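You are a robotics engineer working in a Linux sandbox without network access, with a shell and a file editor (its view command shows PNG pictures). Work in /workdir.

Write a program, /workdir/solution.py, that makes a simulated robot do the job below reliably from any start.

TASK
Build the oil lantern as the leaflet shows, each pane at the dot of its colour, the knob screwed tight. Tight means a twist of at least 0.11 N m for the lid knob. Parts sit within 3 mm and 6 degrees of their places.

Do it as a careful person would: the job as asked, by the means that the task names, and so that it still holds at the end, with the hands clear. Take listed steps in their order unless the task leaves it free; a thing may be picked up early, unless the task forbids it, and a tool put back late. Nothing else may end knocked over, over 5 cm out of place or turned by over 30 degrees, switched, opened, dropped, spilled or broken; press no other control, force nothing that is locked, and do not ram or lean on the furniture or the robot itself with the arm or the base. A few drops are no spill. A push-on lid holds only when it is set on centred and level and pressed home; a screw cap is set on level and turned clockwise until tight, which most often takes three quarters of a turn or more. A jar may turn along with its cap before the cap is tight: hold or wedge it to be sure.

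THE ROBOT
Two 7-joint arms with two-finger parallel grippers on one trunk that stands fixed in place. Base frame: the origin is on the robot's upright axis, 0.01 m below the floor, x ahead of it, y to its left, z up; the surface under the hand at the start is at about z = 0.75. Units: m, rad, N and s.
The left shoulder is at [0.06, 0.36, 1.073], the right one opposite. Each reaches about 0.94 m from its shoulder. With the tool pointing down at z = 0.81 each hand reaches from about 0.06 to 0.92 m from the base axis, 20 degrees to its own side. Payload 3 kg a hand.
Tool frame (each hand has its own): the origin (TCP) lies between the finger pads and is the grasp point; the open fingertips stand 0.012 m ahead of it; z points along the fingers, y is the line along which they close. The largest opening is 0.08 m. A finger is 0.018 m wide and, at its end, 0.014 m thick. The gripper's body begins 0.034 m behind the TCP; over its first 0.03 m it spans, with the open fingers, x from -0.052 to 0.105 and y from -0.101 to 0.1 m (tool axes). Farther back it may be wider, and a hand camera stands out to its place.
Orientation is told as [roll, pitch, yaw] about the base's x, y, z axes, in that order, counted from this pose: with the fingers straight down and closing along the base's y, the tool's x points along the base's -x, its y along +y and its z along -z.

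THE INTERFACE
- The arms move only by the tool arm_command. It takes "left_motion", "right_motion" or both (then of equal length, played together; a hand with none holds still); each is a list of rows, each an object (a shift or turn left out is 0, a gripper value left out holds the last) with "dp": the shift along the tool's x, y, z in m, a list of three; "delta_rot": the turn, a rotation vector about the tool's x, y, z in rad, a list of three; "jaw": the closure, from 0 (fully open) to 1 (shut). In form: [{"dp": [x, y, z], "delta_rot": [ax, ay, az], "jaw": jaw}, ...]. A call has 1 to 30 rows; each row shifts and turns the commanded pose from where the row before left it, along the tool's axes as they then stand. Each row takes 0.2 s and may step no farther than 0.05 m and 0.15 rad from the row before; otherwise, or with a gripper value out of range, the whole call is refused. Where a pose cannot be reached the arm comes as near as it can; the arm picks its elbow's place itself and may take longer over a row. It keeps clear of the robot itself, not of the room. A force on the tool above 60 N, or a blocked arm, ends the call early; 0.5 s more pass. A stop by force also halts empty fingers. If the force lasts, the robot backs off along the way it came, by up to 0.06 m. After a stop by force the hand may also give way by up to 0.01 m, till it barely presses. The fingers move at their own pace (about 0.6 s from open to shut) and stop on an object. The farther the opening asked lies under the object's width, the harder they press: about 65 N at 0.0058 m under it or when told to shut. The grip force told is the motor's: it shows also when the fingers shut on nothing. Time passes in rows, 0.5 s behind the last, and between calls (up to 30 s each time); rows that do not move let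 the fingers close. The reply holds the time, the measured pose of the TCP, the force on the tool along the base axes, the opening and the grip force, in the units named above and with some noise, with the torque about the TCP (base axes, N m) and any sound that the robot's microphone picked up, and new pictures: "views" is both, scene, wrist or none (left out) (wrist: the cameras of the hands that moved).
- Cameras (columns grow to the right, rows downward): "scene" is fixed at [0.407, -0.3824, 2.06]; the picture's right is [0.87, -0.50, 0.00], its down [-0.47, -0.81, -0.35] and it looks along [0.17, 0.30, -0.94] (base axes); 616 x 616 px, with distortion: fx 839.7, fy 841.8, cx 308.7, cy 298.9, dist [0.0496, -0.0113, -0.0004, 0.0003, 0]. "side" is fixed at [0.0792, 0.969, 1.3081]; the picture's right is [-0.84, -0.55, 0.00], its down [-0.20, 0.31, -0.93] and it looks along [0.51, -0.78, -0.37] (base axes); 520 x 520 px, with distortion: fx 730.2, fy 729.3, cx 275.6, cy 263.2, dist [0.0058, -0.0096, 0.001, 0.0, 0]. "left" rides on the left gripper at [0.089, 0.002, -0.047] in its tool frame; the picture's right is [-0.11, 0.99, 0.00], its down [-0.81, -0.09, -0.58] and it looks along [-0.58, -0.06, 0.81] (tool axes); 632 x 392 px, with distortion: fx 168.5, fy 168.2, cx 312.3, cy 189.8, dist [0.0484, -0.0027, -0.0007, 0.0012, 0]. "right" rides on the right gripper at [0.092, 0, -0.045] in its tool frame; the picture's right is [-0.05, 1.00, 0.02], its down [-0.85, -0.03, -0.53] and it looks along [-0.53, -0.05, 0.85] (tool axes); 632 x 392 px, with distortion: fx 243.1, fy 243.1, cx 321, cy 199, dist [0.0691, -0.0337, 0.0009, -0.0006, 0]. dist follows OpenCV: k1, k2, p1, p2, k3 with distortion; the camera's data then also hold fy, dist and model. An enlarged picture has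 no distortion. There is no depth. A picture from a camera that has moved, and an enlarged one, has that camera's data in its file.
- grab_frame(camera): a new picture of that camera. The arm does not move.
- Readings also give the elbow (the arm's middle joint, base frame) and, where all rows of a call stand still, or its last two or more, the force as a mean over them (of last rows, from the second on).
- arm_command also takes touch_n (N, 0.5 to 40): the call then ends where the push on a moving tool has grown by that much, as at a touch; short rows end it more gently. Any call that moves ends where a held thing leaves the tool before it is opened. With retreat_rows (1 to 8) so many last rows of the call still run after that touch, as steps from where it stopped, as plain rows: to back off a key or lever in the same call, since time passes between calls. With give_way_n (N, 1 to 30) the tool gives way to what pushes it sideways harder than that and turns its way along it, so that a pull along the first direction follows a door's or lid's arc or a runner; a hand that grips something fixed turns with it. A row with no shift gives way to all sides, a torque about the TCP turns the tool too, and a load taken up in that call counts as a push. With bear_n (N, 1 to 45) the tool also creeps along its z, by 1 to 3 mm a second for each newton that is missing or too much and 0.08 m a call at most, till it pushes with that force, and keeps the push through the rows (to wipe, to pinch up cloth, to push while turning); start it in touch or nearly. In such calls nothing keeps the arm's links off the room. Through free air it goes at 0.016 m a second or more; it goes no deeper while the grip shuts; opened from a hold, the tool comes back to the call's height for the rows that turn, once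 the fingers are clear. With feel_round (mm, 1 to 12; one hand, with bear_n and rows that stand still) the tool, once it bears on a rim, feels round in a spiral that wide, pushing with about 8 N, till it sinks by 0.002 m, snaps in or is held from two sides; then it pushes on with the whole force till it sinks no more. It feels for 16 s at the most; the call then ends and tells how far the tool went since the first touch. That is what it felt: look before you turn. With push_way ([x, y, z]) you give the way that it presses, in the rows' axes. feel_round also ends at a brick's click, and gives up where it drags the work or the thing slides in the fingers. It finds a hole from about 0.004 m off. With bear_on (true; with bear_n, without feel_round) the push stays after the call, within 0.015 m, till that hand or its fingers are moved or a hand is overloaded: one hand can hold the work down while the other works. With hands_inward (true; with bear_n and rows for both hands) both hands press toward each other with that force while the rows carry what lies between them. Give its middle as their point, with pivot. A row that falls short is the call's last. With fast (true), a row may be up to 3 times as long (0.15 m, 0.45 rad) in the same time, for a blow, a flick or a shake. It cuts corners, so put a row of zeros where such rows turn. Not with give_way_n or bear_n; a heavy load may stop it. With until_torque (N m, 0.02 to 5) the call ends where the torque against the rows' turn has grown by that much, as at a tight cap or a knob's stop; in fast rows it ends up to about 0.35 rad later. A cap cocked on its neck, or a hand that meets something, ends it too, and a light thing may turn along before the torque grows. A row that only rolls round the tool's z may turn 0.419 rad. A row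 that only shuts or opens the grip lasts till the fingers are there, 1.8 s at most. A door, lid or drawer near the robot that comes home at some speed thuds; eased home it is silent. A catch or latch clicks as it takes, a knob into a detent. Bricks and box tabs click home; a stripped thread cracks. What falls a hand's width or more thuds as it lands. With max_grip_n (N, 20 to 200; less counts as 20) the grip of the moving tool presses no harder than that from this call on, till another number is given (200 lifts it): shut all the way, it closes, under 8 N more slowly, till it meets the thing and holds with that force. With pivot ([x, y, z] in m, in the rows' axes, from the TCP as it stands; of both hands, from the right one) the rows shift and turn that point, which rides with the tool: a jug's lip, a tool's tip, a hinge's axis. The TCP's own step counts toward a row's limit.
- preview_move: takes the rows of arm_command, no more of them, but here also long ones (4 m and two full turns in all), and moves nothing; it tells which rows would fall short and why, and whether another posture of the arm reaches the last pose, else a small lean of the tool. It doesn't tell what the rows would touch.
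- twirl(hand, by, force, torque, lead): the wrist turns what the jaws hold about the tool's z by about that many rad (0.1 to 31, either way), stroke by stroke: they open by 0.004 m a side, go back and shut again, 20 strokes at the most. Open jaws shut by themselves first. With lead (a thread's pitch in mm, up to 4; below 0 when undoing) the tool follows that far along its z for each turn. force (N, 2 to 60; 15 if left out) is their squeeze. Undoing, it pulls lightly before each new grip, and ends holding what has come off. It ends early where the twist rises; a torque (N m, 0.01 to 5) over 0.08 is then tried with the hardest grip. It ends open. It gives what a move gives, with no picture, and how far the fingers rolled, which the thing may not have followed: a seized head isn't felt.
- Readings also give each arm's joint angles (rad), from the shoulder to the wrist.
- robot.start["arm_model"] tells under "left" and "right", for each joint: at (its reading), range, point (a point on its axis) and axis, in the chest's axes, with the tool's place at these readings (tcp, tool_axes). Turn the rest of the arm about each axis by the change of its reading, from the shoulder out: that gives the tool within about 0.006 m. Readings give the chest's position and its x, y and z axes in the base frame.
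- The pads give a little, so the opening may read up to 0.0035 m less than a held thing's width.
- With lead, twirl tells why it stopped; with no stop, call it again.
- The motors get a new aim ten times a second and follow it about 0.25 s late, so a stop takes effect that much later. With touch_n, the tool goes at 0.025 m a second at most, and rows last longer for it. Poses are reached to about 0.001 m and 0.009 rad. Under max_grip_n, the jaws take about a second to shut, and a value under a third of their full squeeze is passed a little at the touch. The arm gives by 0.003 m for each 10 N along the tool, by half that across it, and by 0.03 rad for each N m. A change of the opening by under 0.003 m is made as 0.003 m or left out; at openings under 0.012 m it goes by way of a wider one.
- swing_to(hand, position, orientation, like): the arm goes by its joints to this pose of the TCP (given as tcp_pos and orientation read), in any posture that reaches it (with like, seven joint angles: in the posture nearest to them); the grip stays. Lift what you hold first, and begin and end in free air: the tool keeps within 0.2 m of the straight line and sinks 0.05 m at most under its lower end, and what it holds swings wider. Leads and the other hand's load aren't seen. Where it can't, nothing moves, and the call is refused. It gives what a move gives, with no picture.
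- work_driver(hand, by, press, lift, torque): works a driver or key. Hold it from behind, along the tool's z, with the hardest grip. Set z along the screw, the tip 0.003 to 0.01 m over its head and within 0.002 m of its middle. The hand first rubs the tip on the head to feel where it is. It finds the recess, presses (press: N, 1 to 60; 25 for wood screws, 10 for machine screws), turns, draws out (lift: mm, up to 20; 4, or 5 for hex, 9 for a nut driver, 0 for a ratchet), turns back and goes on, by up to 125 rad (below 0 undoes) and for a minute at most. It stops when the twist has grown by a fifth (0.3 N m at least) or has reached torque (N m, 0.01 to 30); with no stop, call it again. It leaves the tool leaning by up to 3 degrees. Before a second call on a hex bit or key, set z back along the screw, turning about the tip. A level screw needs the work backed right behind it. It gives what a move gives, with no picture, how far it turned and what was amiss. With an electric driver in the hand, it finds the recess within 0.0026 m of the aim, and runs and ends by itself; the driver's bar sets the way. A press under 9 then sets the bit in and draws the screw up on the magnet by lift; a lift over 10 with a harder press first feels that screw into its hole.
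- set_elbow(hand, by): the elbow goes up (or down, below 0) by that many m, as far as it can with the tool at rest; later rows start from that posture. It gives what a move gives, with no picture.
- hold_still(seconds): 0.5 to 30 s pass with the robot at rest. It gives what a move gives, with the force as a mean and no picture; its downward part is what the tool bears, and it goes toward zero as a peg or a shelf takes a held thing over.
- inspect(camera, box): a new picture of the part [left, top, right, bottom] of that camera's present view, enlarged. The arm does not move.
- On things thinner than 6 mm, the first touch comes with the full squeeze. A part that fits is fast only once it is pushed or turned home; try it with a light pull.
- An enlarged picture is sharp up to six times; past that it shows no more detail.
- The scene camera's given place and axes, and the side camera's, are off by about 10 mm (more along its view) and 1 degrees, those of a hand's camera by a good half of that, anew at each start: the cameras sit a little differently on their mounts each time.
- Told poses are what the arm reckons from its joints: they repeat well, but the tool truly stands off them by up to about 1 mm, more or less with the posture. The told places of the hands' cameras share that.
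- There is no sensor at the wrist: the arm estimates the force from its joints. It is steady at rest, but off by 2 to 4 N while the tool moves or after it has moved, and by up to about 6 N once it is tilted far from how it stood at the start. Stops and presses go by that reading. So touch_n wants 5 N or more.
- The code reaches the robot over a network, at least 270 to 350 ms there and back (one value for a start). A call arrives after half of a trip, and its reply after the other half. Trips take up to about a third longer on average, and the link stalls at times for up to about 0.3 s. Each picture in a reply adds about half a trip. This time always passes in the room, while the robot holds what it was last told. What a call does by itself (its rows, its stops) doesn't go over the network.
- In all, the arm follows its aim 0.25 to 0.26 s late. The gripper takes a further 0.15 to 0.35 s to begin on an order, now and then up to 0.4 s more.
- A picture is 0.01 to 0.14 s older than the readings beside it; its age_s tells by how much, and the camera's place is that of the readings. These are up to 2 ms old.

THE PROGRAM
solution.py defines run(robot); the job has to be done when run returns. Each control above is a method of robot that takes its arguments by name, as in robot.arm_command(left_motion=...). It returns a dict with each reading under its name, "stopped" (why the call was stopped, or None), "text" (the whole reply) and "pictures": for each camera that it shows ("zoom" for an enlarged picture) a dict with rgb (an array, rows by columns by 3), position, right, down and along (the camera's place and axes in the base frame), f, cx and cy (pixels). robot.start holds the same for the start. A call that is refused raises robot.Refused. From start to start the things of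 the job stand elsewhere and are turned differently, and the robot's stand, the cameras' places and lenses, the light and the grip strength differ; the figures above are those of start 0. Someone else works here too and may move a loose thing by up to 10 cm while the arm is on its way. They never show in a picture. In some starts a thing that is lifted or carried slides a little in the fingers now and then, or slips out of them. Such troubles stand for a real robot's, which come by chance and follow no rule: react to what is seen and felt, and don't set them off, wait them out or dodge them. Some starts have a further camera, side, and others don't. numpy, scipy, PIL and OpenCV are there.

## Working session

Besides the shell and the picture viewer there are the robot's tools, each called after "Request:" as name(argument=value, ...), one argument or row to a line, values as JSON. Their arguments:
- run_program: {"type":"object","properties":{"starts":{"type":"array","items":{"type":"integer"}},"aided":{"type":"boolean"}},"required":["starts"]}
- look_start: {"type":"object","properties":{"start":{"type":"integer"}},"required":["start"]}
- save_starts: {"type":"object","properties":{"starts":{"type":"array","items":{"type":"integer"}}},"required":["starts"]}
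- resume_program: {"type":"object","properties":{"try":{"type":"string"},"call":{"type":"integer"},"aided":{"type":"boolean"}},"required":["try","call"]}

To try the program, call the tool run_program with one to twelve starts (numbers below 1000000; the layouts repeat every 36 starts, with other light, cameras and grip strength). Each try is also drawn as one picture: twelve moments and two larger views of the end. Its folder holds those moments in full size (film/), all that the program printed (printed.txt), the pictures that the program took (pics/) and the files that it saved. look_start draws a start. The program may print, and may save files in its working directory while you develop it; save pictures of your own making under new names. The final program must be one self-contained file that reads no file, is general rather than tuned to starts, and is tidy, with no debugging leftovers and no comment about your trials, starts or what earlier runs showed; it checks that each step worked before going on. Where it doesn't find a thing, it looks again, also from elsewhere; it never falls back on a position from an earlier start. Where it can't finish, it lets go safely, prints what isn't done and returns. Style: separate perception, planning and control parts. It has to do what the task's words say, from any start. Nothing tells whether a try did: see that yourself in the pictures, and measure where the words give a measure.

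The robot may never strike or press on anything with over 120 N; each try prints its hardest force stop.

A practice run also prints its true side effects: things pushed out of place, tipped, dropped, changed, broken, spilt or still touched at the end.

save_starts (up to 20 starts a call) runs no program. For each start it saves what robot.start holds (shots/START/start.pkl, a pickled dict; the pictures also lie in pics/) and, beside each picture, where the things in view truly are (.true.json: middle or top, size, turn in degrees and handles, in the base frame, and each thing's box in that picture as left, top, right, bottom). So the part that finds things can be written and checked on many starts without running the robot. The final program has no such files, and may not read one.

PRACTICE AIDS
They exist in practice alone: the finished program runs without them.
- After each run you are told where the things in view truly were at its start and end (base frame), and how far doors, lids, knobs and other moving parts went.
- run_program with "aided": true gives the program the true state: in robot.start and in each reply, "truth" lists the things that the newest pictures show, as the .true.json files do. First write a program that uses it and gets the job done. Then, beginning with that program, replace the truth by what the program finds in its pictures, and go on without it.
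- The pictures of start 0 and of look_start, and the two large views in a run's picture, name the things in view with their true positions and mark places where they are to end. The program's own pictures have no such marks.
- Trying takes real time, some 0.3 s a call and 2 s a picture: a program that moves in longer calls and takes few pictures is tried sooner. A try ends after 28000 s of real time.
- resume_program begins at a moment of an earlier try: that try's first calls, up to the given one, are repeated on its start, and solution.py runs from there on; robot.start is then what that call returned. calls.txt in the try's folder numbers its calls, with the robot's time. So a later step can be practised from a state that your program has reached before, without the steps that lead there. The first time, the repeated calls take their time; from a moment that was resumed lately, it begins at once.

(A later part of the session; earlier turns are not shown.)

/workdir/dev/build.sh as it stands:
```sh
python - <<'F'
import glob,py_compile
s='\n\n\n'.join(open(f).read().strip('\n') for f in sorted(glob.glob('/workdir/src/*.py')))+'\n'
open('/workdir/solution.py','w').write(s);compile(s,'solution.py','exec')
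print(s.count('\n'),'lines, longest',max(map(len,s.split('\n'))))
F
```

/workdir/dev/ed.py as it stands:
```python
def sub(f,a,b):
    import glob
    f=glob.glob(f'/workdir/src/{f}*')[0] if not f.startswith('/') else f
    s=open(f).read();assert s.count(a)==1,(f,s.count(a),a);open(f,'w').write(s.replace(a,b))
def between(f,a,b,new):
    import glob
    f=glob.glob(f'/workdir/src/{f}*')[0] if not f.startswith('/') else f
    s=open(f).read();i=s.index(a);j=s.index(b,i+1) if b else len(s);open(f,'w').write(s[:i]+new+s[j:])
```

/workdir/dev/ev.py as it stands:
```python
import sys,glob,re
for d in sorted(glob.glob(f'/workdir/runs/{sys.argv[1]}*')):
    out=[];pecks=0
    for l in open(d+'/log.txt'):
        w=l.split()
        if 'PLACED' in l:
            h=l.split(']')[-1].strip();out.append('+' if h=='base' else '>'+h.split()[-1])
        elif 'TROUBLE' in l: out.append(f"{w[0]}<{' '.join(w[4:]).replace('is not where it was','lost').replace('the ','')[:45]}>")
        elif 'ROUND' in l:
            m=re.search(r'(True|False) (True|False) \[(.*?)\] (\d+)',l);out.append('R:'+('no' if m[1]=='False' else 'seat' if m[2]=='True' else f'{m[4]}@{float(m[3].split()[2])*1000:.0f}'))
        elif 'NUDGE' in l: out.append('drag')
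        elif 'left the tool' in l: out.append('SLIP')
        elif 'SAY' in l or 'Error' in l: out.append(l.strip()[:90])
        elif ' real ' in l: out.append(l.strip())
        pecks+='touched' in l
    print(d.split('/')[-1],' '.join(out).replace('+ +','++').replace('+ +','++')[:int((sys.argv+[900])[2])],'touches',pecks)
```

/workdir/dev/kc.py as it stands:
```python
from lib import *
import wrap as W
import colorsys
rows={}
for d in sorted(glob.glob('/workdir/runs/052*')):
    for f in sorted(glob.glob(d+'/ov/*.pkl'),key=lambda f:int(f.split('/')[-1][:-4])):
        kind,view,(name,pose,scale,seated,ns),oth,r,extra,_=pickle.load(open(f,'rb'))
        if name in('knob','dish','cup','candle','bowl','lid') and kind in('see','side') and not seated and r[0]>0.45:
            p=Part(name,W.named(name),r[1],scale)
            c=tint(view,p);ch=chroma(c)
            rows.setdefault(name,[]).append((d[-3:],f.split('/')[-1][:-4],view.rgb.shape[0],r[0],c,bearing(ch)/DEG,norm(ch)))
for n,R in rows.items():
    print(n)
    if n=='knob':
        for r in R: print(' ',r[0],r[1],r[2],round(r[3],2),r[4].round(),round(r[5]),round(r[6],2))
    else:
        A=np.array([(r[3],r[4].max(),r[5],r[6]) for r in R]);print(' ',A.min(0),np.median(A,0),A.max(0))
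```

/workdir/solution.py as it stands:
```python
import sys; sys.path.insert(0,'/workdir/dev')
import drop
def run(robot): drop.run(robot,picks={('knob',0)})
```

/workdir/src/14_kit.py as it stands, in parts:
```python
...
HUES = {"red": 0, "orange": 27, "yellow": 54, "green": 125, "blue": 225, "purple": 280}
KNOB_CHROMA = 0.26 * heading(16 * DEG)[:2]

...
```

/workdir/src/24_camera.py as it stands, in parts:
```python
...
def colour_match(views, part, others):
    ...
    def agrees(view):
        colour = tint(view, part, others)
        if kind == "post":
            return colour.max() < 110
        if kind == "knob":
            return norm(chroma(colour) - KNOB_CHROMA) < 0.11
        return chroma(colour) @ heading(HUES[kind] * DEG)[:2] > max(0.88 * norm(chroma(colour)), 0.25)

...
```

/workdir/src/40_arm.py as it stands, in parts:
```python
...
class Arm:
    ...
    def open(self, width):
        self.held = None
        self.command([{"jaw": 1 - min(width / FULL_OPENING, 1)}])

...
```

Request:
run_program(
  starts=[167,203,201,188,195,181],
  aided=true,
)

```text
start 167: the program ran to its end; ended at 1278 s after 665 calls; force stops 0; side effects: none; picture: runs/053_start167/film.png
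truly, at the start (base frame, m): grooved post middle [0.568, 0.137, 0.794], turned -71.0 degrees; grooved post middle [0.568, 0.084, 0.794], turned -167.0 degrees; grooved post middle [0.618, 0.136, 0.794], turned 17.0 degrees; grooved post middle [0.618, 0.085, 0.794], turned 156.0 degrees; grooved post middle [0.668, 0.137, 0.794], turned 38.0 degrees; grooved post middle [0.668, 0.084, 0.794], turned 52.0 degrees; red pane middle [0.712, -0.189, 0.777], turned 101.0 degrees; orange pane middle [0.783, -0.175, 0.777], turned 101.0 degrees; yellow pane middle [0.748, -0.182, 0.777], turned -79.0 degrees; green pane middle [0.819, -0.169, 0.777], turned -79.0 degrees; blue pane middle [0.854, -0.162, 0.777], turned 101.0 degrees; purple pane middle [0.677, -0.195, 0.777], turned 101.0 degrees; drip dish middle [0.742, 0.31, 0.738], turned -64.0 degrees; candle cup middle [0.837, 0.055, 0.742], turned -98.0 degrees; votive candle middle [0.494, 0.057, 0.748], turned 38.0 degrees; lantern crown middle [0.547, -0.357, 0.736], turned 124.0 degrees
truly, at the end (base frame, m): grooved post middle [0.775, -0.064, 0.79], turned -140.0 degrees; grooved post middle [0.764, -0.003, 0.79], turned 161.0 degrees; grooved post middle [0.705, 0.019, 0.79], turned -20.0 degrees; grooved post middle [0.728, -0.104, 0.79], turned 160.0 degrees; grooved post middle [0.658, -0.022, 0.79], turned 40.0 degrees; grooved post middle [0.669, -0.083, 0.79], turned -19.0 degrees; red pane middle [0.663, -0.052, 0.789], turned 100.0 degrees; orange pane middle [0.699, -0.094, 0.789], turned -20.0 degrees; yellow pane middle [0.751, -0.083, 0.789], turned -140.0 degrees; green pane middle [0.77, -0.034, 0.789], turned -80.0 degrees; blue pane middle [0.734, 0.008, 0.789], turned 160.0 degrees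; purple pane middle [0.681, -0.002, 0.789], turned 40.0 degrees; drip dish middle [0.716, -0.042, 0.75], turned -144.0 degrees; candle cup middle [0.716, -0.042, 0.758], turned 168.0 degrees; votive candle middle [0.716, -0.042, 0.768], turned -57.0 degrees; lantern crown middle [0.717, -0.043, 0.839], turned -139.0 degrees

start 203: the program ran to its end; ended at 1403 s after 747 calls; force stops 0; side effects: none; picture: runs/053_start203/film.png
truly, at the start (base frame, m): grooved post middle [0.568, 0.137, 0.794], turned -71.0 degrees; grooved post middle [0.568, 0.084, 0.794], turned -167.0 degrees; grooved post middle [0.618, 0.136, 0.794], turned 17.0 degrees; grooved post middle [0.618, 0.085, 0.794], turned 156.0 degrees; grooved post middle [0.668, 0.137, 0.794], turned 38.0 degrees; grooved post middle [0.668, 0.084, 0.794], turned 52.0 degrees; red pane middle [0.712, -0.189, 0.777], turned 101.0 degrees; orange pane middle [0.783, -0.175, 0.777], turned 101.0 degrees; yellow pane middle [0.748, -0.182, 0.777], turned -79.0 degrees; green pane middle [0.819, -0.169, 0.777], turned -79.0 degrees; blue pane middle [0.854, -0.162, 0.777], turned 101.0 degrees; purple pane middle [0.677, -0.195, 0.777], turned 101.0 degrees; drip dish middle [0.742, 0.31, 0.738], turned -64.0 degrees; candle cup middle [0.837, 0.055, 0.742], turned -98.0 degrees; votive candle middle [0.494, 0.057, 0.748], turned 38.0 degrees; lantern crown middle [0.547, -0.357, 0.736], turned 124.0 degrees
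truly, at the end (base frame, m): grooved post middle [0.777, -0.065, 0.79], turned -140.0 degrees; grooved post middle [0.766, -0.004, 0.79], turned -80.0 degrees; grooved post middle [0.707, 0.018, 0.79], turned -20.0 degrees; grooved post middle [0.729, -0.105, 0.79], turned 160.0 degrees; grooved post middle [0.67, -0.084, 0.79], turned -20.0 degrees; grooved post middle [0.659, -0.023, 0.79], turned 39.0 degrees; red pane middle [0.664, -0.053, 0.789], turned 100.0 degrees; orange pane middle [0.699, -0.094, 0.789], turned -20.0 degrees; yellow pane middle [0.752, -0.085, 0.789], turned -140.0 degrees; green pane middle [0.771, -0.035, 0.789], turned -80.0 degrees; blue pane middle [0.737, 0.007, 0.789], turned 160.0 degrees; purple pane middle [0.684, -0.003, 0.789], turned 40.0 degrees; drip dish middle [0.718, -0.044, 0.75], turned -131.0 degrees; candle cup middle [0.717, -0.045, 0.758], turned -58.0 degrees; votive candle middle [0.718, -0.044, 0.768], turned -27.0 degrees; lantern crown middle [0.718, -0.044, 0.839], turned 160.0 degrees

start 201: the program ran to its end; ended at 1240 s after 680 calls; force stops 0; side effects: none; picture: runs/053_start201/film.png
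truly, at the start (base frame, m): grooved post middle [0.578, 0.271, 0.81], turned 72.0 degrees; grooved post middle [0.594, 0.224, 0.81], turned -120.0 degrees; grooved post middle [0.623, 0.286, 0.81], turned -47.0 degrees; grooved post middle [0.639, 0.239, 0.81], turned 14.0 degrees; grooved post middle [0.668, 0.301, 0.81], turned -120.0 degrees; grooved post middle [0.684, 0.254, 0.81], turned 159.0 degrees; red pane middle [0.515, -0.108, 0.794], turned 71.0 degrees; orange pane middle [0.613, -0.14, 0.794], turned -109.0 degrees; yellow pane middle [0.58, -0.129, 0.794], turned -109.0 degrees; green pane middle [0.483, -0.097, 0.794], turned -109.0 degrees; blue pane middle [0.645, -0.151, 0.794], turned 71.0 degrees; purple pane middle [0.548, -0.118, 0.794], turned -109.0 degrees; drip dish middle [0.881, -0.229, 0.757], turned -179.0 degrees; candle cup middle [0.402, 0.26, 0.76], turned -82.0 degrees; votive candle middle [0.454, 0.124, 0.766], turned 87.0 degrees; lantern crown middle [0.55, -0.251, 0.754], turned 86.0 degrees
truly, at the end (base frame, m): grooved post middle [0.744, 0.013, 0.806], turned 16.0 degrees; grooved post middle [0.731, -0.044, 0.806], turned -162.0 degrees; grooved post middle [0.674, -0.061, 0.806], turned 17.0 degrees; grooved post middle [0.631, -0.02, 0.806], turned 76.0 degrees; grooved post middle [0.702, 0.054, 0.806], turned -44.0 degrees; grooved post middle [0.645, 0.038, 0.806], turned 136.0 degrees; red pane middle [0.652, -0.04, 0.805], turned 136.0 degrees; orange pane middle [0.703, -0.053, 0.805], turned -163.0 degrees; yellow pane middle [0.737, -0.015, 0.805], turned -104.0 degrees; green pane middle [0.723, 0.033, 0.805], turned -44.0 degrees; blue pane middle [0.674, 0.045, 0.805], turned 15.0 degrees;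 purple pane middle [0.638, 0.01, 0.805], turned -104.0 degrees; drip dish middle [0.688, -0.004, 0.768], turned -119.0 degrees; candle cup middle [0.688, -0.004, 0.776], turned -50.0 degrees; votive candle middle [0.688, -0.003, 0.785], turned 74.0 degrees; lantern crown middle [0.688, -0.004, 0.852], turned 76.0 degrees

start 188: the program ran to its end; ended at 1511 s after 747 calls; force stops 0; side effects: none; picture: runs/053_start188/film.png
truly, at the start (base frame, m): grooved post middle [0.445, 0.31, 0.792], turned 122.0 degrees; grooved post middle [0.446, 0.262, 0.792], turned -106.0 degrees; grooved post middle [0.492, 0.311, 0.792], turned 116.0 degrees; grooved post middle [0.493, 0.263, 0.792], turned 176.0 degrees; grooved post middle [0.538, 0.312, 0.792], turned -52.0 degrees; grooved post middle [0.539, 0.264, 0.792], turned -59.0 degrees; red pane middle [0.63, -0.068, 0.776], turned 116.0 degrees; orange pane middle [0.66, -0.053, 0.776], turned 116.0 degrees; yellow pane middle [0.719, -0.024, 0.776], turned 116.0 degrees; green pane middle [0.779, 0.005, 0.776], turned -64.0 degrees; blue pane middle [0.749, -0.01, 0.776], turned 116.0 degrees; purple pane middle [0.689, -0.039, 0.776], turned -64.0 degrees; drip dish middle [0.619, 0.277, 0.74], turned -168.0 degrees; candle cup middle [0.411, 0.135, 0.744], turned 153.0 degrees; votive candle middle [0.654, 0.524, 0.749], turned 177.0 degrees; lantern crown middle [0.532, -0.236, 0.738], turned 28.0 degrees
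truly, at the end (base frame, m): grooved post middle [0.739, 0.131, 0.788], turned 146.0 degrees; grooved post middle [0.734, 0.074, 0.788], turned -153.0 degrees; grooved post middle [0.691, 0.163, 0.788], turned 86.0 degrees; grooved post middle [0.683, 0.049, 0.788], turned 26.0 degrees; grooved post middle [0.639, 0.138, 0.788], turned 27.0 degrees; grooved post middle [0.635, 0.081, 0.788], turned -34.0 degrees; red pane middle [0.638, 0.109, 0.787], turned 86.0 degrees; orange pane middle [0.659, 0.065, 0.787], turned 146.0 degrees; yellow pane middle [0.709, 0.062, 0.787], turned 26.0 degrees; green pane middle [0.736, 0.103, 0.787], turned -94.0 degrees; blue pane middle [0.715, 0.147, 0.787], turned 146.0 degrees; purple pane middle [0.665, 0.151, 0.787], turned -154.0 degrees; drip dish middle [0.687, 0.106, 0.751], turned -52.0 degrees; candle cup middle [0.688, 0.107, 0.759], turned 146.0 degrees; votive candle middle [0.688, 0.106, 0.768], turned 158.0 degrees; lantern crown middle [0.687, 0.106, 0.833], turned 86.0 degrees

start 195: the program ran to its end; ended at 1260 s after 689 calls; force stops 0; side effects: none; picture: runs/053_start195/film.png
truly, at the start (base frame, m): grooved post middle [0.655, 0.312, 0.802], turned -9.0 degrees; grooved post middle [0.666, 0.264, 0.802], turned 174.0 degrees; grooved post middle [0.701, 0.323, 0.802], turned 20.0 degrees; grooved post middle [0.712, 0.275, 0.802], turned -179.0 degrees; grooved post middle [0.747, 0.334, 0.802], turned -130.0 degrees; grooved post middle [0.758, 0.285, 0.802], turned -152.0 degrees; red pane middle [0.775, -0.104, 0.786], turned 79.0 degrees; orange pane middle [0.708, -0.09, 0.786], turned 79.0 degrees; yellow pane middle [0.742, -0.097, 0.786], turned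 -101.0 degrees; green pane middle [0.842, -0.118, 0.786], turned 79.0 degrees; blue pane middle [0.675, -0.083, 0.786], turned -101.0 degrees; purple pane middle [0.809, -0.111, 0.786], turned 79.0 degrees; drip dish middle [0.626, 0.378, 0.749], turned 70.0 degrees; candle cup middle [0.799, 0.194, 0.752], turned 11.0 degrees; votive candle middle [0.497, 0.161, 0.758], turned -9.0 degrees; lantern crown middle [0.679, -0.299, 0.746], turned -27.0 degrees
truly, at the end (base frame, m): grooved post middle [0.765, 0.109, 0.798], turned -118.0 degrees; grooved post middle [0.738, 0.056, 0.798], turned 62.0 degrees; grooved post middle [0.675, 0.156, 0.798], turned 3.0 degrees; grooved post middle [0.648, 0.105, 0.798], turned -59.0 degrees; grooved post middle [0.734, 0.159, 0.798], turned -58.0 degrees; grooved post middle [0.679, 0.054, 0.798], turned -118.0 degrees; red pane middle [0.663, 0.079, 0.797], turned 122.0 degrees; orange pane middle [0.708, 0.055, 0.797], turned 2.0 degrees; yellow pane middle [0.751, 0.082, 0.797], turned -118.0 degrees; green pane middle [0.749, 0.134, 0.797], turned 122.0 degrees; blue pane middle [0.705, 0.157, 0.797], turned 2.0 degrees; purple pane middle [0.662, 0.13, 0.797], turned 62.0 degrees; drip dish middle [0.706, 0.107, 0.76], turned 41.0 degrees; candle cup middle [0.706, 0.107, 0.768], turned -33.0 degrees; votive candle middle [0.706, 0.107, 0.777], turned 23.0 degrees; lantern crown middle [0.706, 0.107, 0.844], turned 62.0 degrees

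start 181: the program ran to its end; ended at 1243 s after 653 calls; force stops 0; side effects: none; picture: runs/053_start181/film.png
truly, at the start (base frame, m): grooved post middle [0.466, 0.148, 0.794], turned -102.0 degrees; grooved post middle [0.475, 0.099, 0.794], turned 118.0 degrees; grooved post middle [0.513, 0.157, 0.794], turned 101.0 degrees; grooved post middle [0.522, 0.108, 0.794], turned 109.0 degrees; grooved post middle [0.56, 0.165, 0.794], turned 129.0 degrees; grooved post middle [0.569, 0.117, 0.794], turned -92.0 degrees; red pane middle [0.6, -0.161, 0.778], turned 100.0 degrees; orange pane middle [0.77, -0.13, 0.778], turned 100.0 degrees; yellow pane middle [0.702, -0.142, 0.778], turned -80.0 degrees; green pane middle [0.668, -0.149, 0.778], turned 100.0 degrees; blue pane middle [0.736, -0.136, 0.778], turned -80.0 degrees; purple pane middle [0.634, -0.155, 0.778], turned 100.0 degrees; drip dish middle [0.461, 0.38, 0.74], turned 102.0 degrees; candle cup middle [0.754, -0.294, 0.744], turned -33.0 degrees; votive candle middle [0.522, 0.262, 0.749], turned 81.0 degrees; lantern crown middle [0.462, -0.289, 0.738], turned -105.0 degrees
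truly, at the end (base frame, m): grooved post middle [0.553, -0.024, 0.79], turned -171.0 degrees; grooved post middle [0.574, 0.032, 0.79], turned 130.0 degrees; grooved post middle [0.633, 0.042, 0.79], turned -169.0 degrees; grooved post middle [0.591, -0.07, 0.79], turned 10.0 degrees; grooved post middle [0.671, -0.004, 0.79], turned 131.0 degrees; grooved post middle [0.651, -0.06, 0.79], turned -171.0 degrees; red pane middle [0.573, -0.047, 0.789], turned 130.0 degrees; orange pane middle [0.621, -0.065, 0.789], turned 10.0 degrees; yellow pane middle [0.661, -0.032, 0.789], turned -110.0 degrees; green pane middle [0.652, 0.019, 0.789], turned 130.0 degrees; blue pane middle [0.603, 0.037, 0.789], turned -170.0 degrees; purple pane middle [0.564, 0.003, 0.789], turned 70.0 degrees; drip dish middle [0.612, -0.014, 0.752], turned 37.0 degrees; candle cup middle [0.612, -0.015, 0.759], turned -6.0 degrees; votive candle middle [0.612, -0.014, 0.769], turned 45.0 degrees; lantern crown middle [0.612, -0.014, 0.837], turned -110.0 degrees
```

```bash
cd /workdir/dev; python ev.py 053; grep -h "ROUND knob" ../runs/053*/log.txt | cut -c1-260; sed -i 's/runs\/052/runs\/053/' kc.py; python kc.py | awk '/^knob/{f=1;next} /^[a-z]/{f=0} f{print $(NF-1),$NF}' | sort -n | tr '\n' ';'
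```

```text
053_start167 + >dish >cup +++++++++++ >rack ++ >crown >bowl 622<DROP knob row 1> R:0@731 >lid 665  1277 real 1472 cpu 90 touches 6
053_start181 + >dish >cup +++++++++++ >rack ++ >crown >bowl 612<DROP knob row 0> R:4@734 >lid 653  1242 real 1308 cpu 91 touches 19
053_start188 108<DROP knob row 1> R:no 116<knob lost> R:180@751 + >dish >cup ++++++ SLIP 389<red pane lost> R:seat +++++++ >crown >bowl 665<knob lost> R:90@745 701<knob lost> R:0@734 >lid 747  1510 real 1525 cpu 196 touches 8
053_start195 103<dish lost> R:0@741 + >dish >cup +++++++++++ >rack ++ >crown >bowl 650<DROP knob row 7> R:0@762 >lid 689  1260 real 1405 cpu 115 touches 16
053_start201 + >dish >cup +++++++++++++ >crown >bowl 637<DROP knob row 5> R:0@750 >lid 680  1240 real 1384 cpu 100 touches 21
053_start203 + >dish >cup +++++++++++ >rack + SLIP 584<crown lost> R:0@731 + SLIP 629<bowl lost> R:0@731 >crown >bowl 707<DROP knob row -1> R:0@731 >lid 747  1403 real 1473 cpu 116 touches 18
635  1211 ROUND knob True False [0.847 0.262 0.731] 0 [0.0, 0.85, 0.52, 0.28, 0.32, 0.38, 0.33, 0.23, 0.31, 0.11, 0.29, 0.28, 0.23, 0.94, 0.45] 6s
625  1195 ROUND knob True False [0.682 0.17  0.734] 4 [0.1, 0.95, 0.56, 0.3, 0.33, 0.32, 0.34, 0.27, 0.25, 0.35, 0.38, 0.94, 0.49] 6s
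116   270 ROUND knob False False [0.766 0.178 0.864] 0 [0.04, 0.23, 0.19, 0.17, 0.26, 0.14, 0.16, 0.18, 0.19, 0.24, 0.2, 0.24, 0.17, 0.23, 0.18, 0.21, 0.19, 0.18, 0.16, 0.17] 44s
140   350 ROUND knob True False [0.814 0.391 0.751] 180 [0.93, 0.94, 0.85] 1s
679  1362 ROUND knob True False [0.69  0.352 0.745] 90 [0.25, 0.46, 0.64, 0.33, 0.31, 0.28, 0.25, 0.26, 0.21, 0.1, 0.07, 0.04, 0.04, 0.46, 0.64, 0.45, 0.5, 0.46, 0.44, 0.64, 0.37, 0.46, 0.36, 0.4, 0.32, 0.73, 0.37] 26s
715  1453 ROUND knob True False [ 0.48  -0.106  0.734] 0 [0.85, 0.95, 0.48] 1s
662  1216 ROUND knob True False [0.768 0.316 0.762] 0 [0.0, 0.86, 0.34, 0.37, 0.27, 0.33, 0.4, 0.42, 0.28, 0.29, 0.14, 0.18, 0.18, 0.92, 0.48] 9s
650  1186 ROUND knob True False [0.765 0.174 0.75 ] 0 [0.0, 0.83, 0.51, 0.32, 0.34, 0.48, 0.32, 0.29, 0.25, 0.29, 0.25, 0.19, 0.15, 0.89, 0.52] 15s
719  1353 ROUND knob True False [0.846 0.263 0.731] 0 [0.02, 0.95, 0.55, 0.41, 0.36, 0.3, 0.35, 0.34, 0.3, 0.27, 0.56, 0.2, 0.96, 0.49] 5s
9 0.26;10 0.19;10 0.23;10 0.24;10 0.24;10 0.25;10 0.27;11 0.21;11 0.25;11 0.25;11 0.28;12 0.21;12 0.23;12 0.25;12 0.28;12 0.29;12 0.29;13 0.22;13 0.25;13 0.27;13 0.27;13 0.29;13 0.29;13 0.3;14 0.22;14 0.25;14 0.27;14 0.27;14 0.27;14 0.29;14 0.31;15 0.22;15 0.23;15 0.27;15 0.28;15 0.28;15 0.3;15 0.3;15 0.3;15 0.31;15 0.32;16 0.22;16 0.28;16 0.29;16 0.3;16 0.33;16 0.37;17 0.25;17 0.32;17 0.34;18 0.38;20 0.27;20 0.3;22 0.27;22 0.32;23 0.28;23 0.29;24 0.26;25 0.25;
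```

```bash
cd /workdir; rm -rf runs/05[23]*/ov runs/05[23]*/snap; cd dev; python - <<'F'
from ed import *
sub('14','KNOB_CHROMA = 0.26','KNOB_CHROMA = 0.28')
sub('24','KNOB_CHROMA) < 0.11','KNOB_CHROMA) < 0.12')
F
cd ..; bash dev/build.sh; cp solution.py dev/solution_054.py; python -c "import solution; print('ok')"; grep -n "open(\|print(\|import \|truth\|pickle" solution.py | grep -v "arm.open\|self.open\|def open"
python - <<'F'
import ast,re
s=open('/workdir/solution.py').read();t=ast.parse(s)
names=set()
for n in ast.walk(t):
    if isinstance(n,(ast.FunctionDef,ast.ClassDef)): names.add(n.name)
    if isinstance(n,ast.Name) and isinstance(n.ctx,ast.Store) and n.id.isupper(): names.add(n.id)
    if isinstance(n,ast.alias): names.add(n.asname or n.name)
print('unused',[n for n in names if len(re.findall(r'\b'+n+r'\b',s))<2])
F
```

```text
2267 lines, longest 108
ok
10:import itertools
11:from collections import namedtuple
12:from contextlib import contextmanager, suppress
13:from functools import lru_cache
15:import cv2
16:import numpy as np
17:from scipy.optimize import least_squares, linear_sum_assignment
18:from scipy.spatial.transform import Rotation
2008:        print(f"The lantern is built; the knob took a twist of {self.twist:.2f} N m.")
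2259:        print(f"Stopped: {reason}. Not done: {', '.join(left) if self.steps else 'all of the job'}.")
unused ['__call__', '__matmul__']
```

Request:
run_program(
  starts=[26,27,28,29,30,31,32,33,34,35],
)

```text
start 26: the program ran to its end; ended at 1226 s after 577 calls; force stops 0; side effects: none; picture: runs/054_start26/film.png
truly, at the start (base frame, m): grooved post middle [0.625, 0.141, 0.808], turned -82.0 degrees; grooved post middle [0.62, 0.092, 0.808], turned -130.0 degrees; grooved post middle [0.672, 0.137, 0.808], turned -138.0 degrees; grooved post middle [0.667, 0.088, 0.808], turned -45.0 degrees; grooved post middle [0.718, 0.132, 0.808], turned 24.0 degrees; grooved post middle [0.713, 0.084, 0.808], turned -5.0 degrees; red pane middle [0.568, -0.22, 0.793], turned 89.0 degrees; orange pane middle [0.636, -0.221, 0.793], turned 89.0 degrees; yellow pane middle [0.534, -0.22, 0.793], turned 89.0 degrees; green pane middle [0.669, -0.222, 0.793], turned 89.0 degrees; blue pane middle [0.703, -0.222, 0.793], turned 89.0 degrees; purple pane middle [0.602, -0.221, 0.793], turned 89.0 degrees; drip dish middle [0.721, -0.436, 0.756], turned -170.0 degrees; candle cup middle [0.781, 0.137, 0.76], turned -69.0 degrees; votive candle middle [0.693, 0.349, 0.765], turned -177.0 degrees; lantern crown middle [0.518, -0.372, 0.754], turned -65.0 degrees
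truly, at the end (base frame, m): grooved post middle [0.714, -0.101, 0.805], turned -31.0 degrees; grooved post middle [0.666, -0.013, 0.805], turned -151.0 degrees; grooved post middle [0.614, -0.099, 0.805], turned -150.0 degrees; grooved post middle [0.663, -0.129, 0.805], turned -93.0 degrees; grooved post middle [0.615, -0.04, 0.805], turned 29.0 degrees; grooved post middle [0.715, -0.043, 0.805], turned 29.0 degrees; red pane middle [0.568, -0.22, 0.793], turned 89.0 degrees; orange pane middle [0.636, -0.221, 0.793], turned 89.0 degrees; yellow pane middle [0.534, -0.22, 0.793], turned 89.0 degrees; green pane middle [0.67, -0.223, 0.793], turned 89.0 degrees; blue pane middle [0.691, -0.028, 0.804], turned 149.0 degrees; purple pane middle [0.602, -0.221, 0.793], turned 89.0 degrees; drip dish middle [0.664, -0.07, 0.767], turned -112.0 degrees; candle cup middle [0.664, -0.069, 0.775], turned 4.0 degrees; votive candle middle [0.664, -0.07, 0.784], turned 92.0 degrees; lantern crown middle [0.518, -0.372, 0.754], turned -65.0 degrees
Stopped: the green pane is not to be seen. Not done: setting in the yellow pane, setting in the red pane, setting in the purple pane, setting in the orange pane, setting in the green pane, setting in the crown, setting in the bowl, setting in the lid, setting in the knob, tightening the knob.

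start 27: the program ran to its end; ended at 1628 s after 867 calls; force stops 0; side effects: none; picture: runs/054_start27/film.png
truly, at the start (base frame, m): grooved post middle [0.758, -0.106, 0.802], turned -63.0 degrees; grooved post middle [0.747, -0.056, 0.802], turned -136.0 degrees; grooved post middle [0.71, -0.117, 0.802], turned 25.0 degrees; grooved post middle [0.699, -0.067, 0.802], turned -33.0 degrees; grooved post middle [0.663, -0.128, 0.802], turned -8.0 degrees; grooved post middle [0.651, -0.078, 0.802], turned 26.0 degrees; red pane middle [0.656, 0.296, 0.785], turned 121.0 degrees; orange pane middle [0.566, 0.241, 0.785], turned -59.0 degrees; yellow pane middle [0.687, 0.314, 0.785], turned -59.0 degrees; green pane middle [0.717, 0.333, 0.785], turned -59.0 degrees; blue pane middle [0.626, 0.278, 0.785], turned 121.0 degrees; purple pane middle [0.596, 0.26, 0.785], turned -59.0 degrees; drip dish middle [0.589, -0.016, 0.747], turned 94.0 degrees; candle cup middle [0.551, 0.463, 0.751], turned -48.0 degrees; votive candle middle [0.928, -0.215, 0.756], turned 40.0 degrees; lantern crown middle [0.698, -0.23, 0.744], turned 9.0 degrees
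truly, at the end (base frame, m): grooved post middle [0.684, 0.133, 0.798], turned 176.0 degrees; grooved post middle [0.718, 0.182, 0.798], turned -4.0 degrees; grooved post middle [0.71, 0.078, 0.798], turned -4.0 degrees; grooved post middle [0.771, 0.073, 0.798], turned -64.0 degrees; grooved post middle [0.779, 0.178, 0.798], turned 56.0 degrees; grooved post middle [0.805, 0.123, 0.798], turned -4.0 degrees; red pane middle [0.701, 0.158, 0.797], turned 55.0 degrees; orange pane middle [0.697, 0.105, 0.797], turned -65.0 degrees; yellow pane middle [0.74, 0.075, 0.797], turned -4.0 degrees; green pane middle [0.788, 0.098, 0.797], turned -124.0 degrees; blue pane middle [0.793, 0.15, 0.797], turned 116.0 degrees; purple pane middle [0.749, 0.181, 0.797], turned -5.0 degrees; drip dish middle [0.744, 0.128, 0.759], turned 44.0 degrees; candle cup middle [0.744, 0.127, 0.766], turned 25.0 degrees; votive candle middle [0.744, 0.126, 0.776], turned 80.0 degrees; lantern crown middle [0.744, 0.127, 0.845], turned 175.0 degrees
The lantern is built; the knob took a twist of 0.23 N m.

start 28: the program ran to its end; ended at 1313 s after 731 calls; force stops 0; side effects: none; picture: runs/054_start28/film.png
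truly, at the start (base frame, m): grooved post middle [0.566, 0.432, 0.814], turned -155.0 degrees; grooved post middle [0.546, 0.384, 0.814], turned -113.0 degrees; grooved post middle [0.612, 0.414, 0.814], turned 143.0 degrees; grooved post middle [0.593, 0.365, 0.814], turned 46.0 degrees; grooved post middle [0.659, 0.395, 0.814], turned -131.0 degrees; grooved post middle [0.639, 0.346, 0.814], turned 38.0 degrees; red pane middle [0.634, 0.001, 0.797], turned -87.0 degrees; orange pane middle [0.67, 0.003, 0.797], turned 93.0 degrees; yellow pane middle [0.742, 0.008, 0.797], turned 93.0 degrees; green pane middle [0.778, 0.01, 0.797], turned 93.0 degrees; blue pane middle [0.597, -0.001, 0.797], turned 93.0 degrees; purple pane middle [0.706, 0.005, 0.797], turned -87.0 degrees; drip dish middle [0.688, 0.499, 0.758], turned 67.0 degrees; candle cup middle [0.434, 0.534, 0.762], turned -147.0 degrees; votive candle middle [0.876, -0.104, 0.767], turned 146.0 degrees; lantern crown middle [0.476, -0.158, 0.755], turned -12.0 degrees
truly, at the end (base frame, m): grooved post middle [0.76, 0.201, 0.81], turned 144.0 degrees; grooved post middle [0.753, 0.139, 0.81], turned -156.0 degrees; grooved post middle [0.709, 0.238, 0.81], turned 84.0 degrees; grooved post middle [0.696, 0.114, 0.81], turned -96.0 degrees; grooved post middle [0.652, 0.213, 0.81], turned -96.0 degrees; grooved post middle [0.645, 0.15, 0.81], turned 84.0 degrees; red pane middle [0.671, 0.132, 0.809], turned -36.0 degrees; orange pane middle [0.724, 0.127, 0.809], turned 24.0 degrees; yellow pane middle [0.756, 0.171, 0.809], turned 84.0 degrees; green pane middle [0.734, 0.219, 0.809], turned 144.0 degrees; blue pane middle [0.681, 0.225, 0.809], turned -156.0 degrees; purple pane middle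 [0.648, 0.181, 0.809], turned -96.0 degrees; drip dish middle [0.702, 0.176, 0.77], turned 91.0 degrees; candle cup middle [0.702, 0.177, 0.778], turned 178.0 degrees; votive candle middle [0.703, 0.176, 0.788], turned 171.0 degrees; lantern crown middle [0.702, 0.176, 0.859], turned 24.0 degrees
The lantern is built; the knob took a twist of 0.18 N m.

start 29: the program ran to its end; ended at 1388 s after 779 calls; force stops 0; side effects: none; picture: runs/054_start29/film.png
truly, at the start (base frame, m): grooved post middle [0.674, 0.109, 0.79], turned 38.0 degrees; grooved post middle [0.653, 0.065, 0.79], turned 64.0 degrees; grooved post middle [0.716, 0.089, 0.79], turned -48.0 degrees; grooved post middle [0.695, 0.045, 0.79], turned 52.0 degrees; grooved post middle [0.759, 0.069, 0.79], turned 132.0 degrees; grooved post middle [0.737, 0.025, 0.79], turned -35.0 degrees; red pane middle [0.734, -0.285, 0.775], turned 92.0 degrees; orange pane middle [0.768, -0.284, 0.775], turned -88.0 degrees; yellow pane middle [0.7, -0.287, 0.775], turned 92.0 degrees; green pane middle [0.801, -0.283, 0.775], turned 92.0 degrees; blue pane middle [0.633, -0.289, 0.775], turned -88.0 degrees; purple pane middle [0.666, -0.288, 0.775], turned 92.0 degrees; drip dish middle [0.442, -0.082, 0.738], turned 27.0 degrees; candle cup middle [0.727, -0.469, 0.742], turned -141.0 degrees; votive candle middle [0.822, -0.158, 0.747], turned 74.0 degrees; lantern crown middle [0.477, -0.355, 0.736], turned -107.0 degrees
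truly, at the end (base frame, m): grooved post middle [0.694, -0.191, 0.787], turned -54.0 degrees; grooved post middle [0.718, -0.138, 0.787], turned 126.0 degrees; grooved post middle [0.625, -0.097, 0.787], turned 6.0 degrees; grooved post middle [0.602, -0.15, 0.787], turned -54.0 degrees; grooved post middle [0.683, -0.091, 0.787], turned 66.0 degrees; grooved post middle [0.636, -0.197, 0.787], turned -114.0 degrees; red pane middle [0.614, -0.123, 0.786], turned 66.0 degrees; orange pane middle [0.619, -0.174, 0.786], turned -55.0 degrees; yellow pane middle [0.665, -0.194, 0.786], turned 6.0 degrees; green pane middle [0.706, -0.165, 0.786], turned 65.0 degrees; blue pane middle [0.701, -0.115, 0.786], turned -55.0 degrees; purple pane middle [0.655, -0.094, 0.786], turned 6.0 degrees; drip dish middle [0.659, -0.145, 0.749], turned -27.0 degrees; candle cup middle [0.659, -0.144, 0.757], turned -15.0 degrees; votive candle middle [0.659, -0.144, 0.766], turned 111.0 degrees; lantern crown middle [0.66, -0.144, 0.832], turned -54.0 degrees
The lantern is built; the knob took a twist of 0.22 N m.

start 30: the program ran to its end; ended at 1641 s after 868 calls; force stops 0; side effects: none; picture: runs/054_start30/film.png
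truly, at the start (base frame, m): grooved post middle [0.665, 0.093, 0.8], turned -112.0 degrees; grooved post middle [0.674, 0.04, 0.8], turned 6.0 degrees; grooved post middle [0.716, 0.1, 0.8], turned 145.0 degrees; grooved post middle [0.724, 0.048, 0.8], turned -42.0 degrees; grooved post middle [0.767, 0.108, 0.8], turned 90.0 degrees; grooved post middle [0.775, 0.056, 0.8], turned -148.0 degrees; red pane middle [0.799, -0.323, 0.782], turned -63.0 degrees; orange pane middle [0.766, -0.34, 0.782], turned 117.0 degrees; yellow pane middle [0.897, -0.272, 0.782], turned 117.0 degrees; green pane middle [0.93, -0.255, 0.782], turned -63.0 degrees; blue pane middle [0.864, -0.289, 0.782], turned -63.0 degrees; purple pane middle [0.831, -0.306, 0.782], turned -63.0 degrees; drip dish middle [0.672, -0.236, 0.742], turned -9.0 degrees; candle cup middle [0.659, -0.324, 0.746], turned -54.0 degrees; votive candle middle [0.811, 0.301, 0.752], turned 24.0 degrees; lantern crown middle [0.816, -0.471, 0.739], turned -174.0 degrees
truly, at the end (base frame, m): grooved post middle [0.802, -0.148, 0.795], turned -147.0 degrees; grooved post middle [0.798, -0.085, 0.795], turned 153.0 degrees; grooved post middle [0.741, -0.056, 0.795], turned 93.0 degrees; grooved post middle [0.748, -0.183, 0.795], turned -87.0 degrees; grooved post middle [0.692, -0.155, 0.795], turned 93.0 degrees; grooved post middle [0.688, -0.091, 0.795], turned -87.0 degrees; red pane middle [0.72, -0.169, 0.794], turned 153.0 degrees; orange pane middle [0.776, -0.166, 0.794], turned 33.0 degrees; yellow pane middle [0.801, -0.117, 0.794], turned 93.0 degrees; green pane middle [0.77, -0.071, 0.794], turned -27.0 degrees; blue pane middle [0.715, -0.073, 0.794], turned -147.0 degrees; purple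 pane middle [0.69, -0.122, 0.794], turned -86.0 degrees; drip dish middle [0.745, -0.12, 0.754], turned -10.0 degrees; candle cup middle [0.745, -0.12, 0.763], turned 24.0 degrees; votive candle middle [0.744, -0.12, 0.772], turned 58.0 degrees; lantern crown middle [0.745, -0.12, 0.845], turned -146.0 degrees
The lantern is built; the knob took a twist of 0.20 N m.

start 31: the program ran to its end; ended at 1472 s after 806 calls; force stops 0; side effects: none; picture: runs/054_start31/film.png
truly, at the start (base frame, m): grooved post middle [0.59, 0.215, 0.79], turned 82.0 degrees; grooved post middle [0.579, 0.168, 0.79], turned -158.0 degrees; grooved post middle [0.635, 0.204, 0.79], turned -16.0 degrees; grooved post middle [0.624, 0.157, 0.79], turned 128.0 degrees; grooved post middle [0.68, 0.194, 0.79], turned -98.0 degrees; grooved post middle [0.669, 0.147, 0.79], turned -52.0 degrees; red pane middle [0.852, -0.123, 0.775], turned -87.0 degrees; orange pane middle [0.752, -0.128, 0.775], turned -87.0 degrees; yellow pane middle [0.786, -0.127, 0.775], turned 93.0 degrees; green pane middle [0.686, -0.131, 0.775], turned -87.0 degrees; blue pane middle [0.719, -0.13, 0.775], turned 93.0 degrees; purple pane middle [0.819, -0.125, 0.775], turned -87.0 degrees; drip dish middle [0.67, 0.281, 0.738], turned -143.0 degrees; candle cup middle [0.829, 0.045, 0.742], turned -132.0 degrees; votive candle middle [0.503, 0.096, 0.747], turned 167.0 degrees; lantern crown middle [0.496, -0.249, 0.736], turned -163.0 degrees
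truly, at the end (base frame, m): grooved post middle [0.729, -0.011, 0.787], turned 91.0 degrees; grooved post middle [0.728, 0.047, 0.787], turned -88.0 degrees; grooved post middle [0.68, -0.04, 0.787], turned -89.0 degrees; grooved post middle [0.678, 0.074, 0.787], turned 91.0 degrees; grooved post middle [0.63, -0.012, 0.787], turned -29.0 degrees; grooved post middle [0.629, 0.045, 0.787], turned 31.0 degrees; red pane middle [0.655, -0.027, 0.786], turned -29.0 degrees; orange pane middle [0.705, -0.026, 0.786], turned -149.0 degrees; yellow pane middle [0.729, 0.018, 0.786], turned 91.0 degrees; green pane middle [0.703, 0.06, 0.786], turned -29.0 degrees; blue pane middle [0.653, 0.06, 0.786], turned 31.0 degrees; purple pane middle [0.629, 0.016, 0.786], turned -89.0 degrees; drip dish middle [0.678, 0.018, 0.75], turned -143.0 degrees; candle cup middle [0.678, 0.017, 0.757], turned 124.0 degrees; votive candle middle [0.678, 0.017, 0.766], turned 154.0 degrees; lantern crown middle [0.679, 0.017, 0.832], turned 151.0 degrees
The lantern is built; the knob took a twist of 0.20 N m.

start 32: the program ran to its end; ended at 1681 s after 886 calls; force stops 1, the hardest at 60 N; side effects: none; picture: runs/054_start32/film.png
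truly, at the start (base frame, m): grooved post middle [0.579, 0.196, 0.8], turned -79.0 degrees; grooved post middle [0.585, 0.146, 0.8], turned 5.0 degrees; grooved post middle [0.627, 0.201, 0.8], turned -58.0 degrees; grooved post middle [0.633, 0.152, 0.8], turned 177.0 degrees; grooved post middle [0.674, 0.207, 0.8], turned 176.0 degrees; grooved post middle [0.68, 0.158, 0.8], turned -104.0 degrees; red pane middle [0.63, -0.187, 0.784], turned 89.0 degrees; orange pane middle [0.768, -0.191, 0.784], turned 89.0 degrees; yellow pane middle [0.733, -0.19, 0.784], turned 89.0 degrees; green pane middle [0.699, -0.189, 0.784], turned 89.0 degrees; blue pane middle [0.596, -0.186, 0.784], turned 89.0 degrees; purple pane middle [0.664, -0.188, 0.784], turned 89.0 degrees; drip dish middle [0.618, 0.28, 0.747], turned -94.0 degrees; candle cup middle [0.767, -0.017, 0.75], turned -169.0 degrees; votive candle middle [0.738, -0.274, 0.756], turned 53.0 degrees; lantern crown middle [0.563, -0.303, 0.744], turned -107.0 degrees
truly, at the end (base frame, m): grooved post middle [0.615, -0.097, 0.796], turned -117.0 degrees; grooved post middle [0.701, -0.04, 0.796], turned 4.0 degrees; grooved post middle [0.583, -0.047, 0.796], turned -57.0 degrees; grooved post middle [0.668, 0.009, 0.796], turned 64.0 degrees; grooved post middle [0.609, 0.006, 0.796], turned 124.0 degrees; grooved post middle [0.674, -0.093, 0.796], turned -178.0 degrees; red pane middle [0.598, -0.072, 0.795], turned 123.0 degrees; orange pane middle [0.644, -0.095, 0.795], turned 3.0 degrees; yellow pane middle [0.687, -0.067, 0.795], turned 63.0 degrees; green pane middle [0.685, -0.016, 0.795], turned 123.0 degrees; blue pane middle [0.639, 0.007, 0.795], turned 3.0 degrees; purple pane middle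 [0.596, -0.02, 0.795], turned 63.0 degrees; drip dish middle [0.642, -0.044, 0.758], turned -121.0 degrees; candle cup middle [0.641, -0.044, 0.766], turned -150.0 degrees; votive candle middle [0.641, -0.044, 0.775], turned -33.0 degrees; lantern crown middle [0.642, -0.044, 0.843], turned -117.0 degrees
The lantern is built; the knob took a twist of 0.22 N m.

start 33: the program ran to its end; ended at 1303 s after 751 calls; force stops 0; side effects: none; picture: runs/054_start33/film.png
truly, at the start (base frame, m): grooved post middle [0.678, 0.088, 0.806], turned -44.0 degrees; grooved post middle [0.671, 0.04, 0.806], turned 29.0 degrees; grooved post middle [0.724, 0.081, 0.806], turned -109.0 degrees; grooved post middle [0.717, 0.033, 0.806], turned -77.0 degrees; grooved post middle [0.77, 0.074, 0.806], turned 153.0 degrees; grooved post middle [0.763, 0.026, 0.806], turned -60.0 degrees; red pane middle [0.509, -0.243, 0.79], turned -116.0 degrees; orange pane middle [0.569, -0.273, 0.79], turned -117.0 degrees; yellow pane middle [0.659, -0.316, 0.79], turned -116.0 degrees; green pane middle [0.629, -0.302, 0.79], turned -116.0 degrees; blue pane middle [0.599, -0.287, 0.79], turned -116.0 degrees; purple pane middle [0.539, -0.258, 0.79], turned 64.0 degrees; drip dish middle [0.75, 0.214, 0.754], turned -175.0 degrees; candle cup middle [0.824, 0.138, 0.758], turned 133.0 degrees; votive candle middle [0.728, -0.348, 0.763], turned 13.0 degrees; lantern crown middle [0.598, -0.434, 0.752], turned 73.0 degrees
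truly, at the end (base frame, m): grooved post middle [0.708, -0.198, 0.802], turned -172.0 degrees; grooved post middle [0.73, -0.145, 0.802], turned 7.0 degrees; grooved post middle [0.638, -0.107, 0.802], turned -112.0 degrees; grooved post middle [0.651, -0.205, 0.802], turned -114.0 degrees; grooved post middle [0.695, -0.099, 0.802], turned 68.0 degrees; grooved post middle [0.616, -0.16, 0.802], turned -53.0 degrees; red pane middle [0.634, -0.183, 0.801], turned -53.0 degrees; orange pane middle [0.679, -0.202, 0.801], turned -173.0 degrees; yellow pane middle [0.719, -0.172, 0.801], turned -114.0 degrees; green pane middle [0.713, -0.123, 0.801], turned -53.0 degrees; blue pane middle [0.667, -0.103, 0.801], turned -173.0 degrees; purple pane middle [0.628, -0.133, 0.801], turned 67.0 degrees; drip dish middle [0.672, -0.152, 0.765], turned -137.0 degrees; candle cup middle [0.673, -0.151, 0.773], turned 65.0 degrees; votive candle middle [0.673, -0.152, 0.781], turned -9.0 degrees; lantern crown middle [0.673, -0.152, 0.847], turned 7.0 degrees
The lantern is built; the knob took a twist of 0.23 N m.

start 34: the program ran to its end; ended at 1389 s after 763 calls; force stops 0; side effects: none; picture: runs/054_start34/film.png
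truly, at the start (base frame, m): grooved post middle [0.631, -0.158, 0.791], turned 90.0 degrees; grooved post middle [0.631, -0.206, 0.791], turned -25.0 degrees; grooved post middle [0.678, -0.157, 0.791], turned 149.0 degrees; grooved post middle [0.679, -0.206, 0.791], turned -155.0 degrees; grooved post middle [0.725, -0.156, 0.791], turned -100.0 degrees; grooved post middle [0.725, -0.205, 0.791], turned -43.0 degrees; red pane middle [0.539, 0.155, 0.775], turned -102.0 degrees; orange pane middle [0.638, 0.133, 0.775], turned 77.0 degrees; yellow pane middle [0.605, 0.141, 0.775], turned -102.0 degrees; green pane middle [0.572, 0.148, 0.775], turned -102.0 degrees; blue pane middle [0.671, 0.126, 0.775], turned 78.0 degrees; purple pane middle [0.704, 0.119, 0.775], turned 78.0 degrees; drip dish middle [0.43, -0.127, 0.739], turned -37.0 degrees; candle cup middle [0.426, 0.07, 0.742], turned 5.0 degrees; votive candle middle [0.599, 0.22, 0.748], turned -90.0 degrees; lantern crown middle [0.504, -0.352, 0.736], turned -87.0 degrees
truly, at the end (base frame, m): grooved post middle [0.71, 0.011, 0.788], turned 34.0 degrees; grooved post middle [0.714, -0.047, 0.788], turned -27.0 degrees; grooved post middle [0.665, -0.079, 0.788], turned 153.0 degrees; grooved post middle [0.657, 0.037, 0.788], turned -26.0 degrees; grooved post middle [0.609, 0.004, 0.788], turned 154.0 degrees; grooved post middle [0.613, -0.054, 0.788], turned -146.0 degrees; red pane middle [0.611, -0.024, 0.787], turned -86.0 degrees; orange pane middle [0.639, -0.066, 0.787], turned 154.0 degrees; yellow pane middle [0.69, -0.064, 0.787], turned -146.0 degrees; green pane middle [0.712, -0.018, 0.787], turned -86.0 degrees; blue pane middle [0.684, 0.024, 0.787], turned 154.0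 degrees; purple pane middle [0.634, 0.021, 0.787], turned 34.0 degrees; drip dish middle [0.661, -0.022, 0.75], turned -33.0 degrees; candle cup middle [0.66, -0.023, 0.758], turned -21.0 degrees; votive candle middle [0.659, -0.023, 0.766], turned 49.0 degrees; lantern crown middle [0.662, -0.021, 0.833], turned -26.0 degrees
The lantern is built; the knob took a twist of 0.25 N m.

start 35: the program ran to its end; ended at 1413 s after 822 calls; force stops 0; side effects: none; picture: runs/054_start35/film.png
truly, at the start (base frame, m): grooved post middle [0.557, 0.281, 0.794], turned -162.0 degrees; grooved post middle [0.573, 0.234, 0.794], turned -27.0 degrees; grooved post middle [0.602, 0.297, 0.794], turned 138.0 degrees; grooved post middle [0.618, 0.25, 0.794], turned -115.0 degrees; grooved post middle [0.646, 0.313, 0.794], turned -122.0 degrees; grooved post middle [0.663, 0.266, 0.794], turned 41.0 degrees; red pane middle [0.685, -0.021, 0.778], turned 97.0 degrees; orange pane middle [0.719, -0.017, 0.778], turned -83.0 degrees; yellow pane middle [0.582, -0.034, 0.778], turned -83.0 degrees; green pane middle [0.651, -0.026, 0.778], turned 97.0 degrees; blue pane middle [0.548, -0.038, 0.778], turned -83.0 degrees; purple pane middle [0.617, -0.03, 0.778], turned -83.0 degrees; drip dish middle [0.377, 0.172, 0.741], turned 149.0 degrees; candle cup middle [0.651, 0.537, 0.745], turned -120.0 degrees; votive candle middle [0.478, 0.157, 0.75], turned 64.0 degrees; lantern crown middle [0.527, -0.171, 0.739], turned 9.0 degrees
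truly, at the end (base frame, m): grooved post middle [0.64, 0.075, 0.791], turned 19.0 degrees; grooved post middle [0.665, 0.191, 0.791], turned -42.0 degrees; grooved post middle [0.608, 0.172, 0.791], turned 138.0 degrees; grooved post middle [0.596, 0.115, 0.791], turned -42.0 degrees; grooved post middle [0.709, 0.152, 0.791], turned -101.0 degrees; grooved post middle [0.697, 0.094, 0.791], turned -41.0 degrees; red pane middle [0.602, 0.143, 0.79], turned 78.0 degrees; orange pane middle [0.619, 0.095, 0.79], turned -42.0 degrees; yellow pane middle [0.668, 0.084, 0.79], turned -162.0 degrees; green pane middle [0.703, 0.122, 0.79], turned 79.0 degrees; blue pane middle [0.687, 0.172, 0.79], turned -42.0 degrees; purple pane middle [0.636, 0.181, 0.79], turned 18.0 degrees; drip dish middle [0.653, 0.133, 0.752], turned 153.0 degrees; candle cup middle [0.653, 0.133, 0.76], turned 154.0 degrees; votive candle middle [0.653, 0.133, 0.769], turned 127.0 degrees; lantern crown middle [0.652, 0.132, 0.837], turned 18.0 degrees
The lantern is built; the knob took a twist of 0.18 N m.
```

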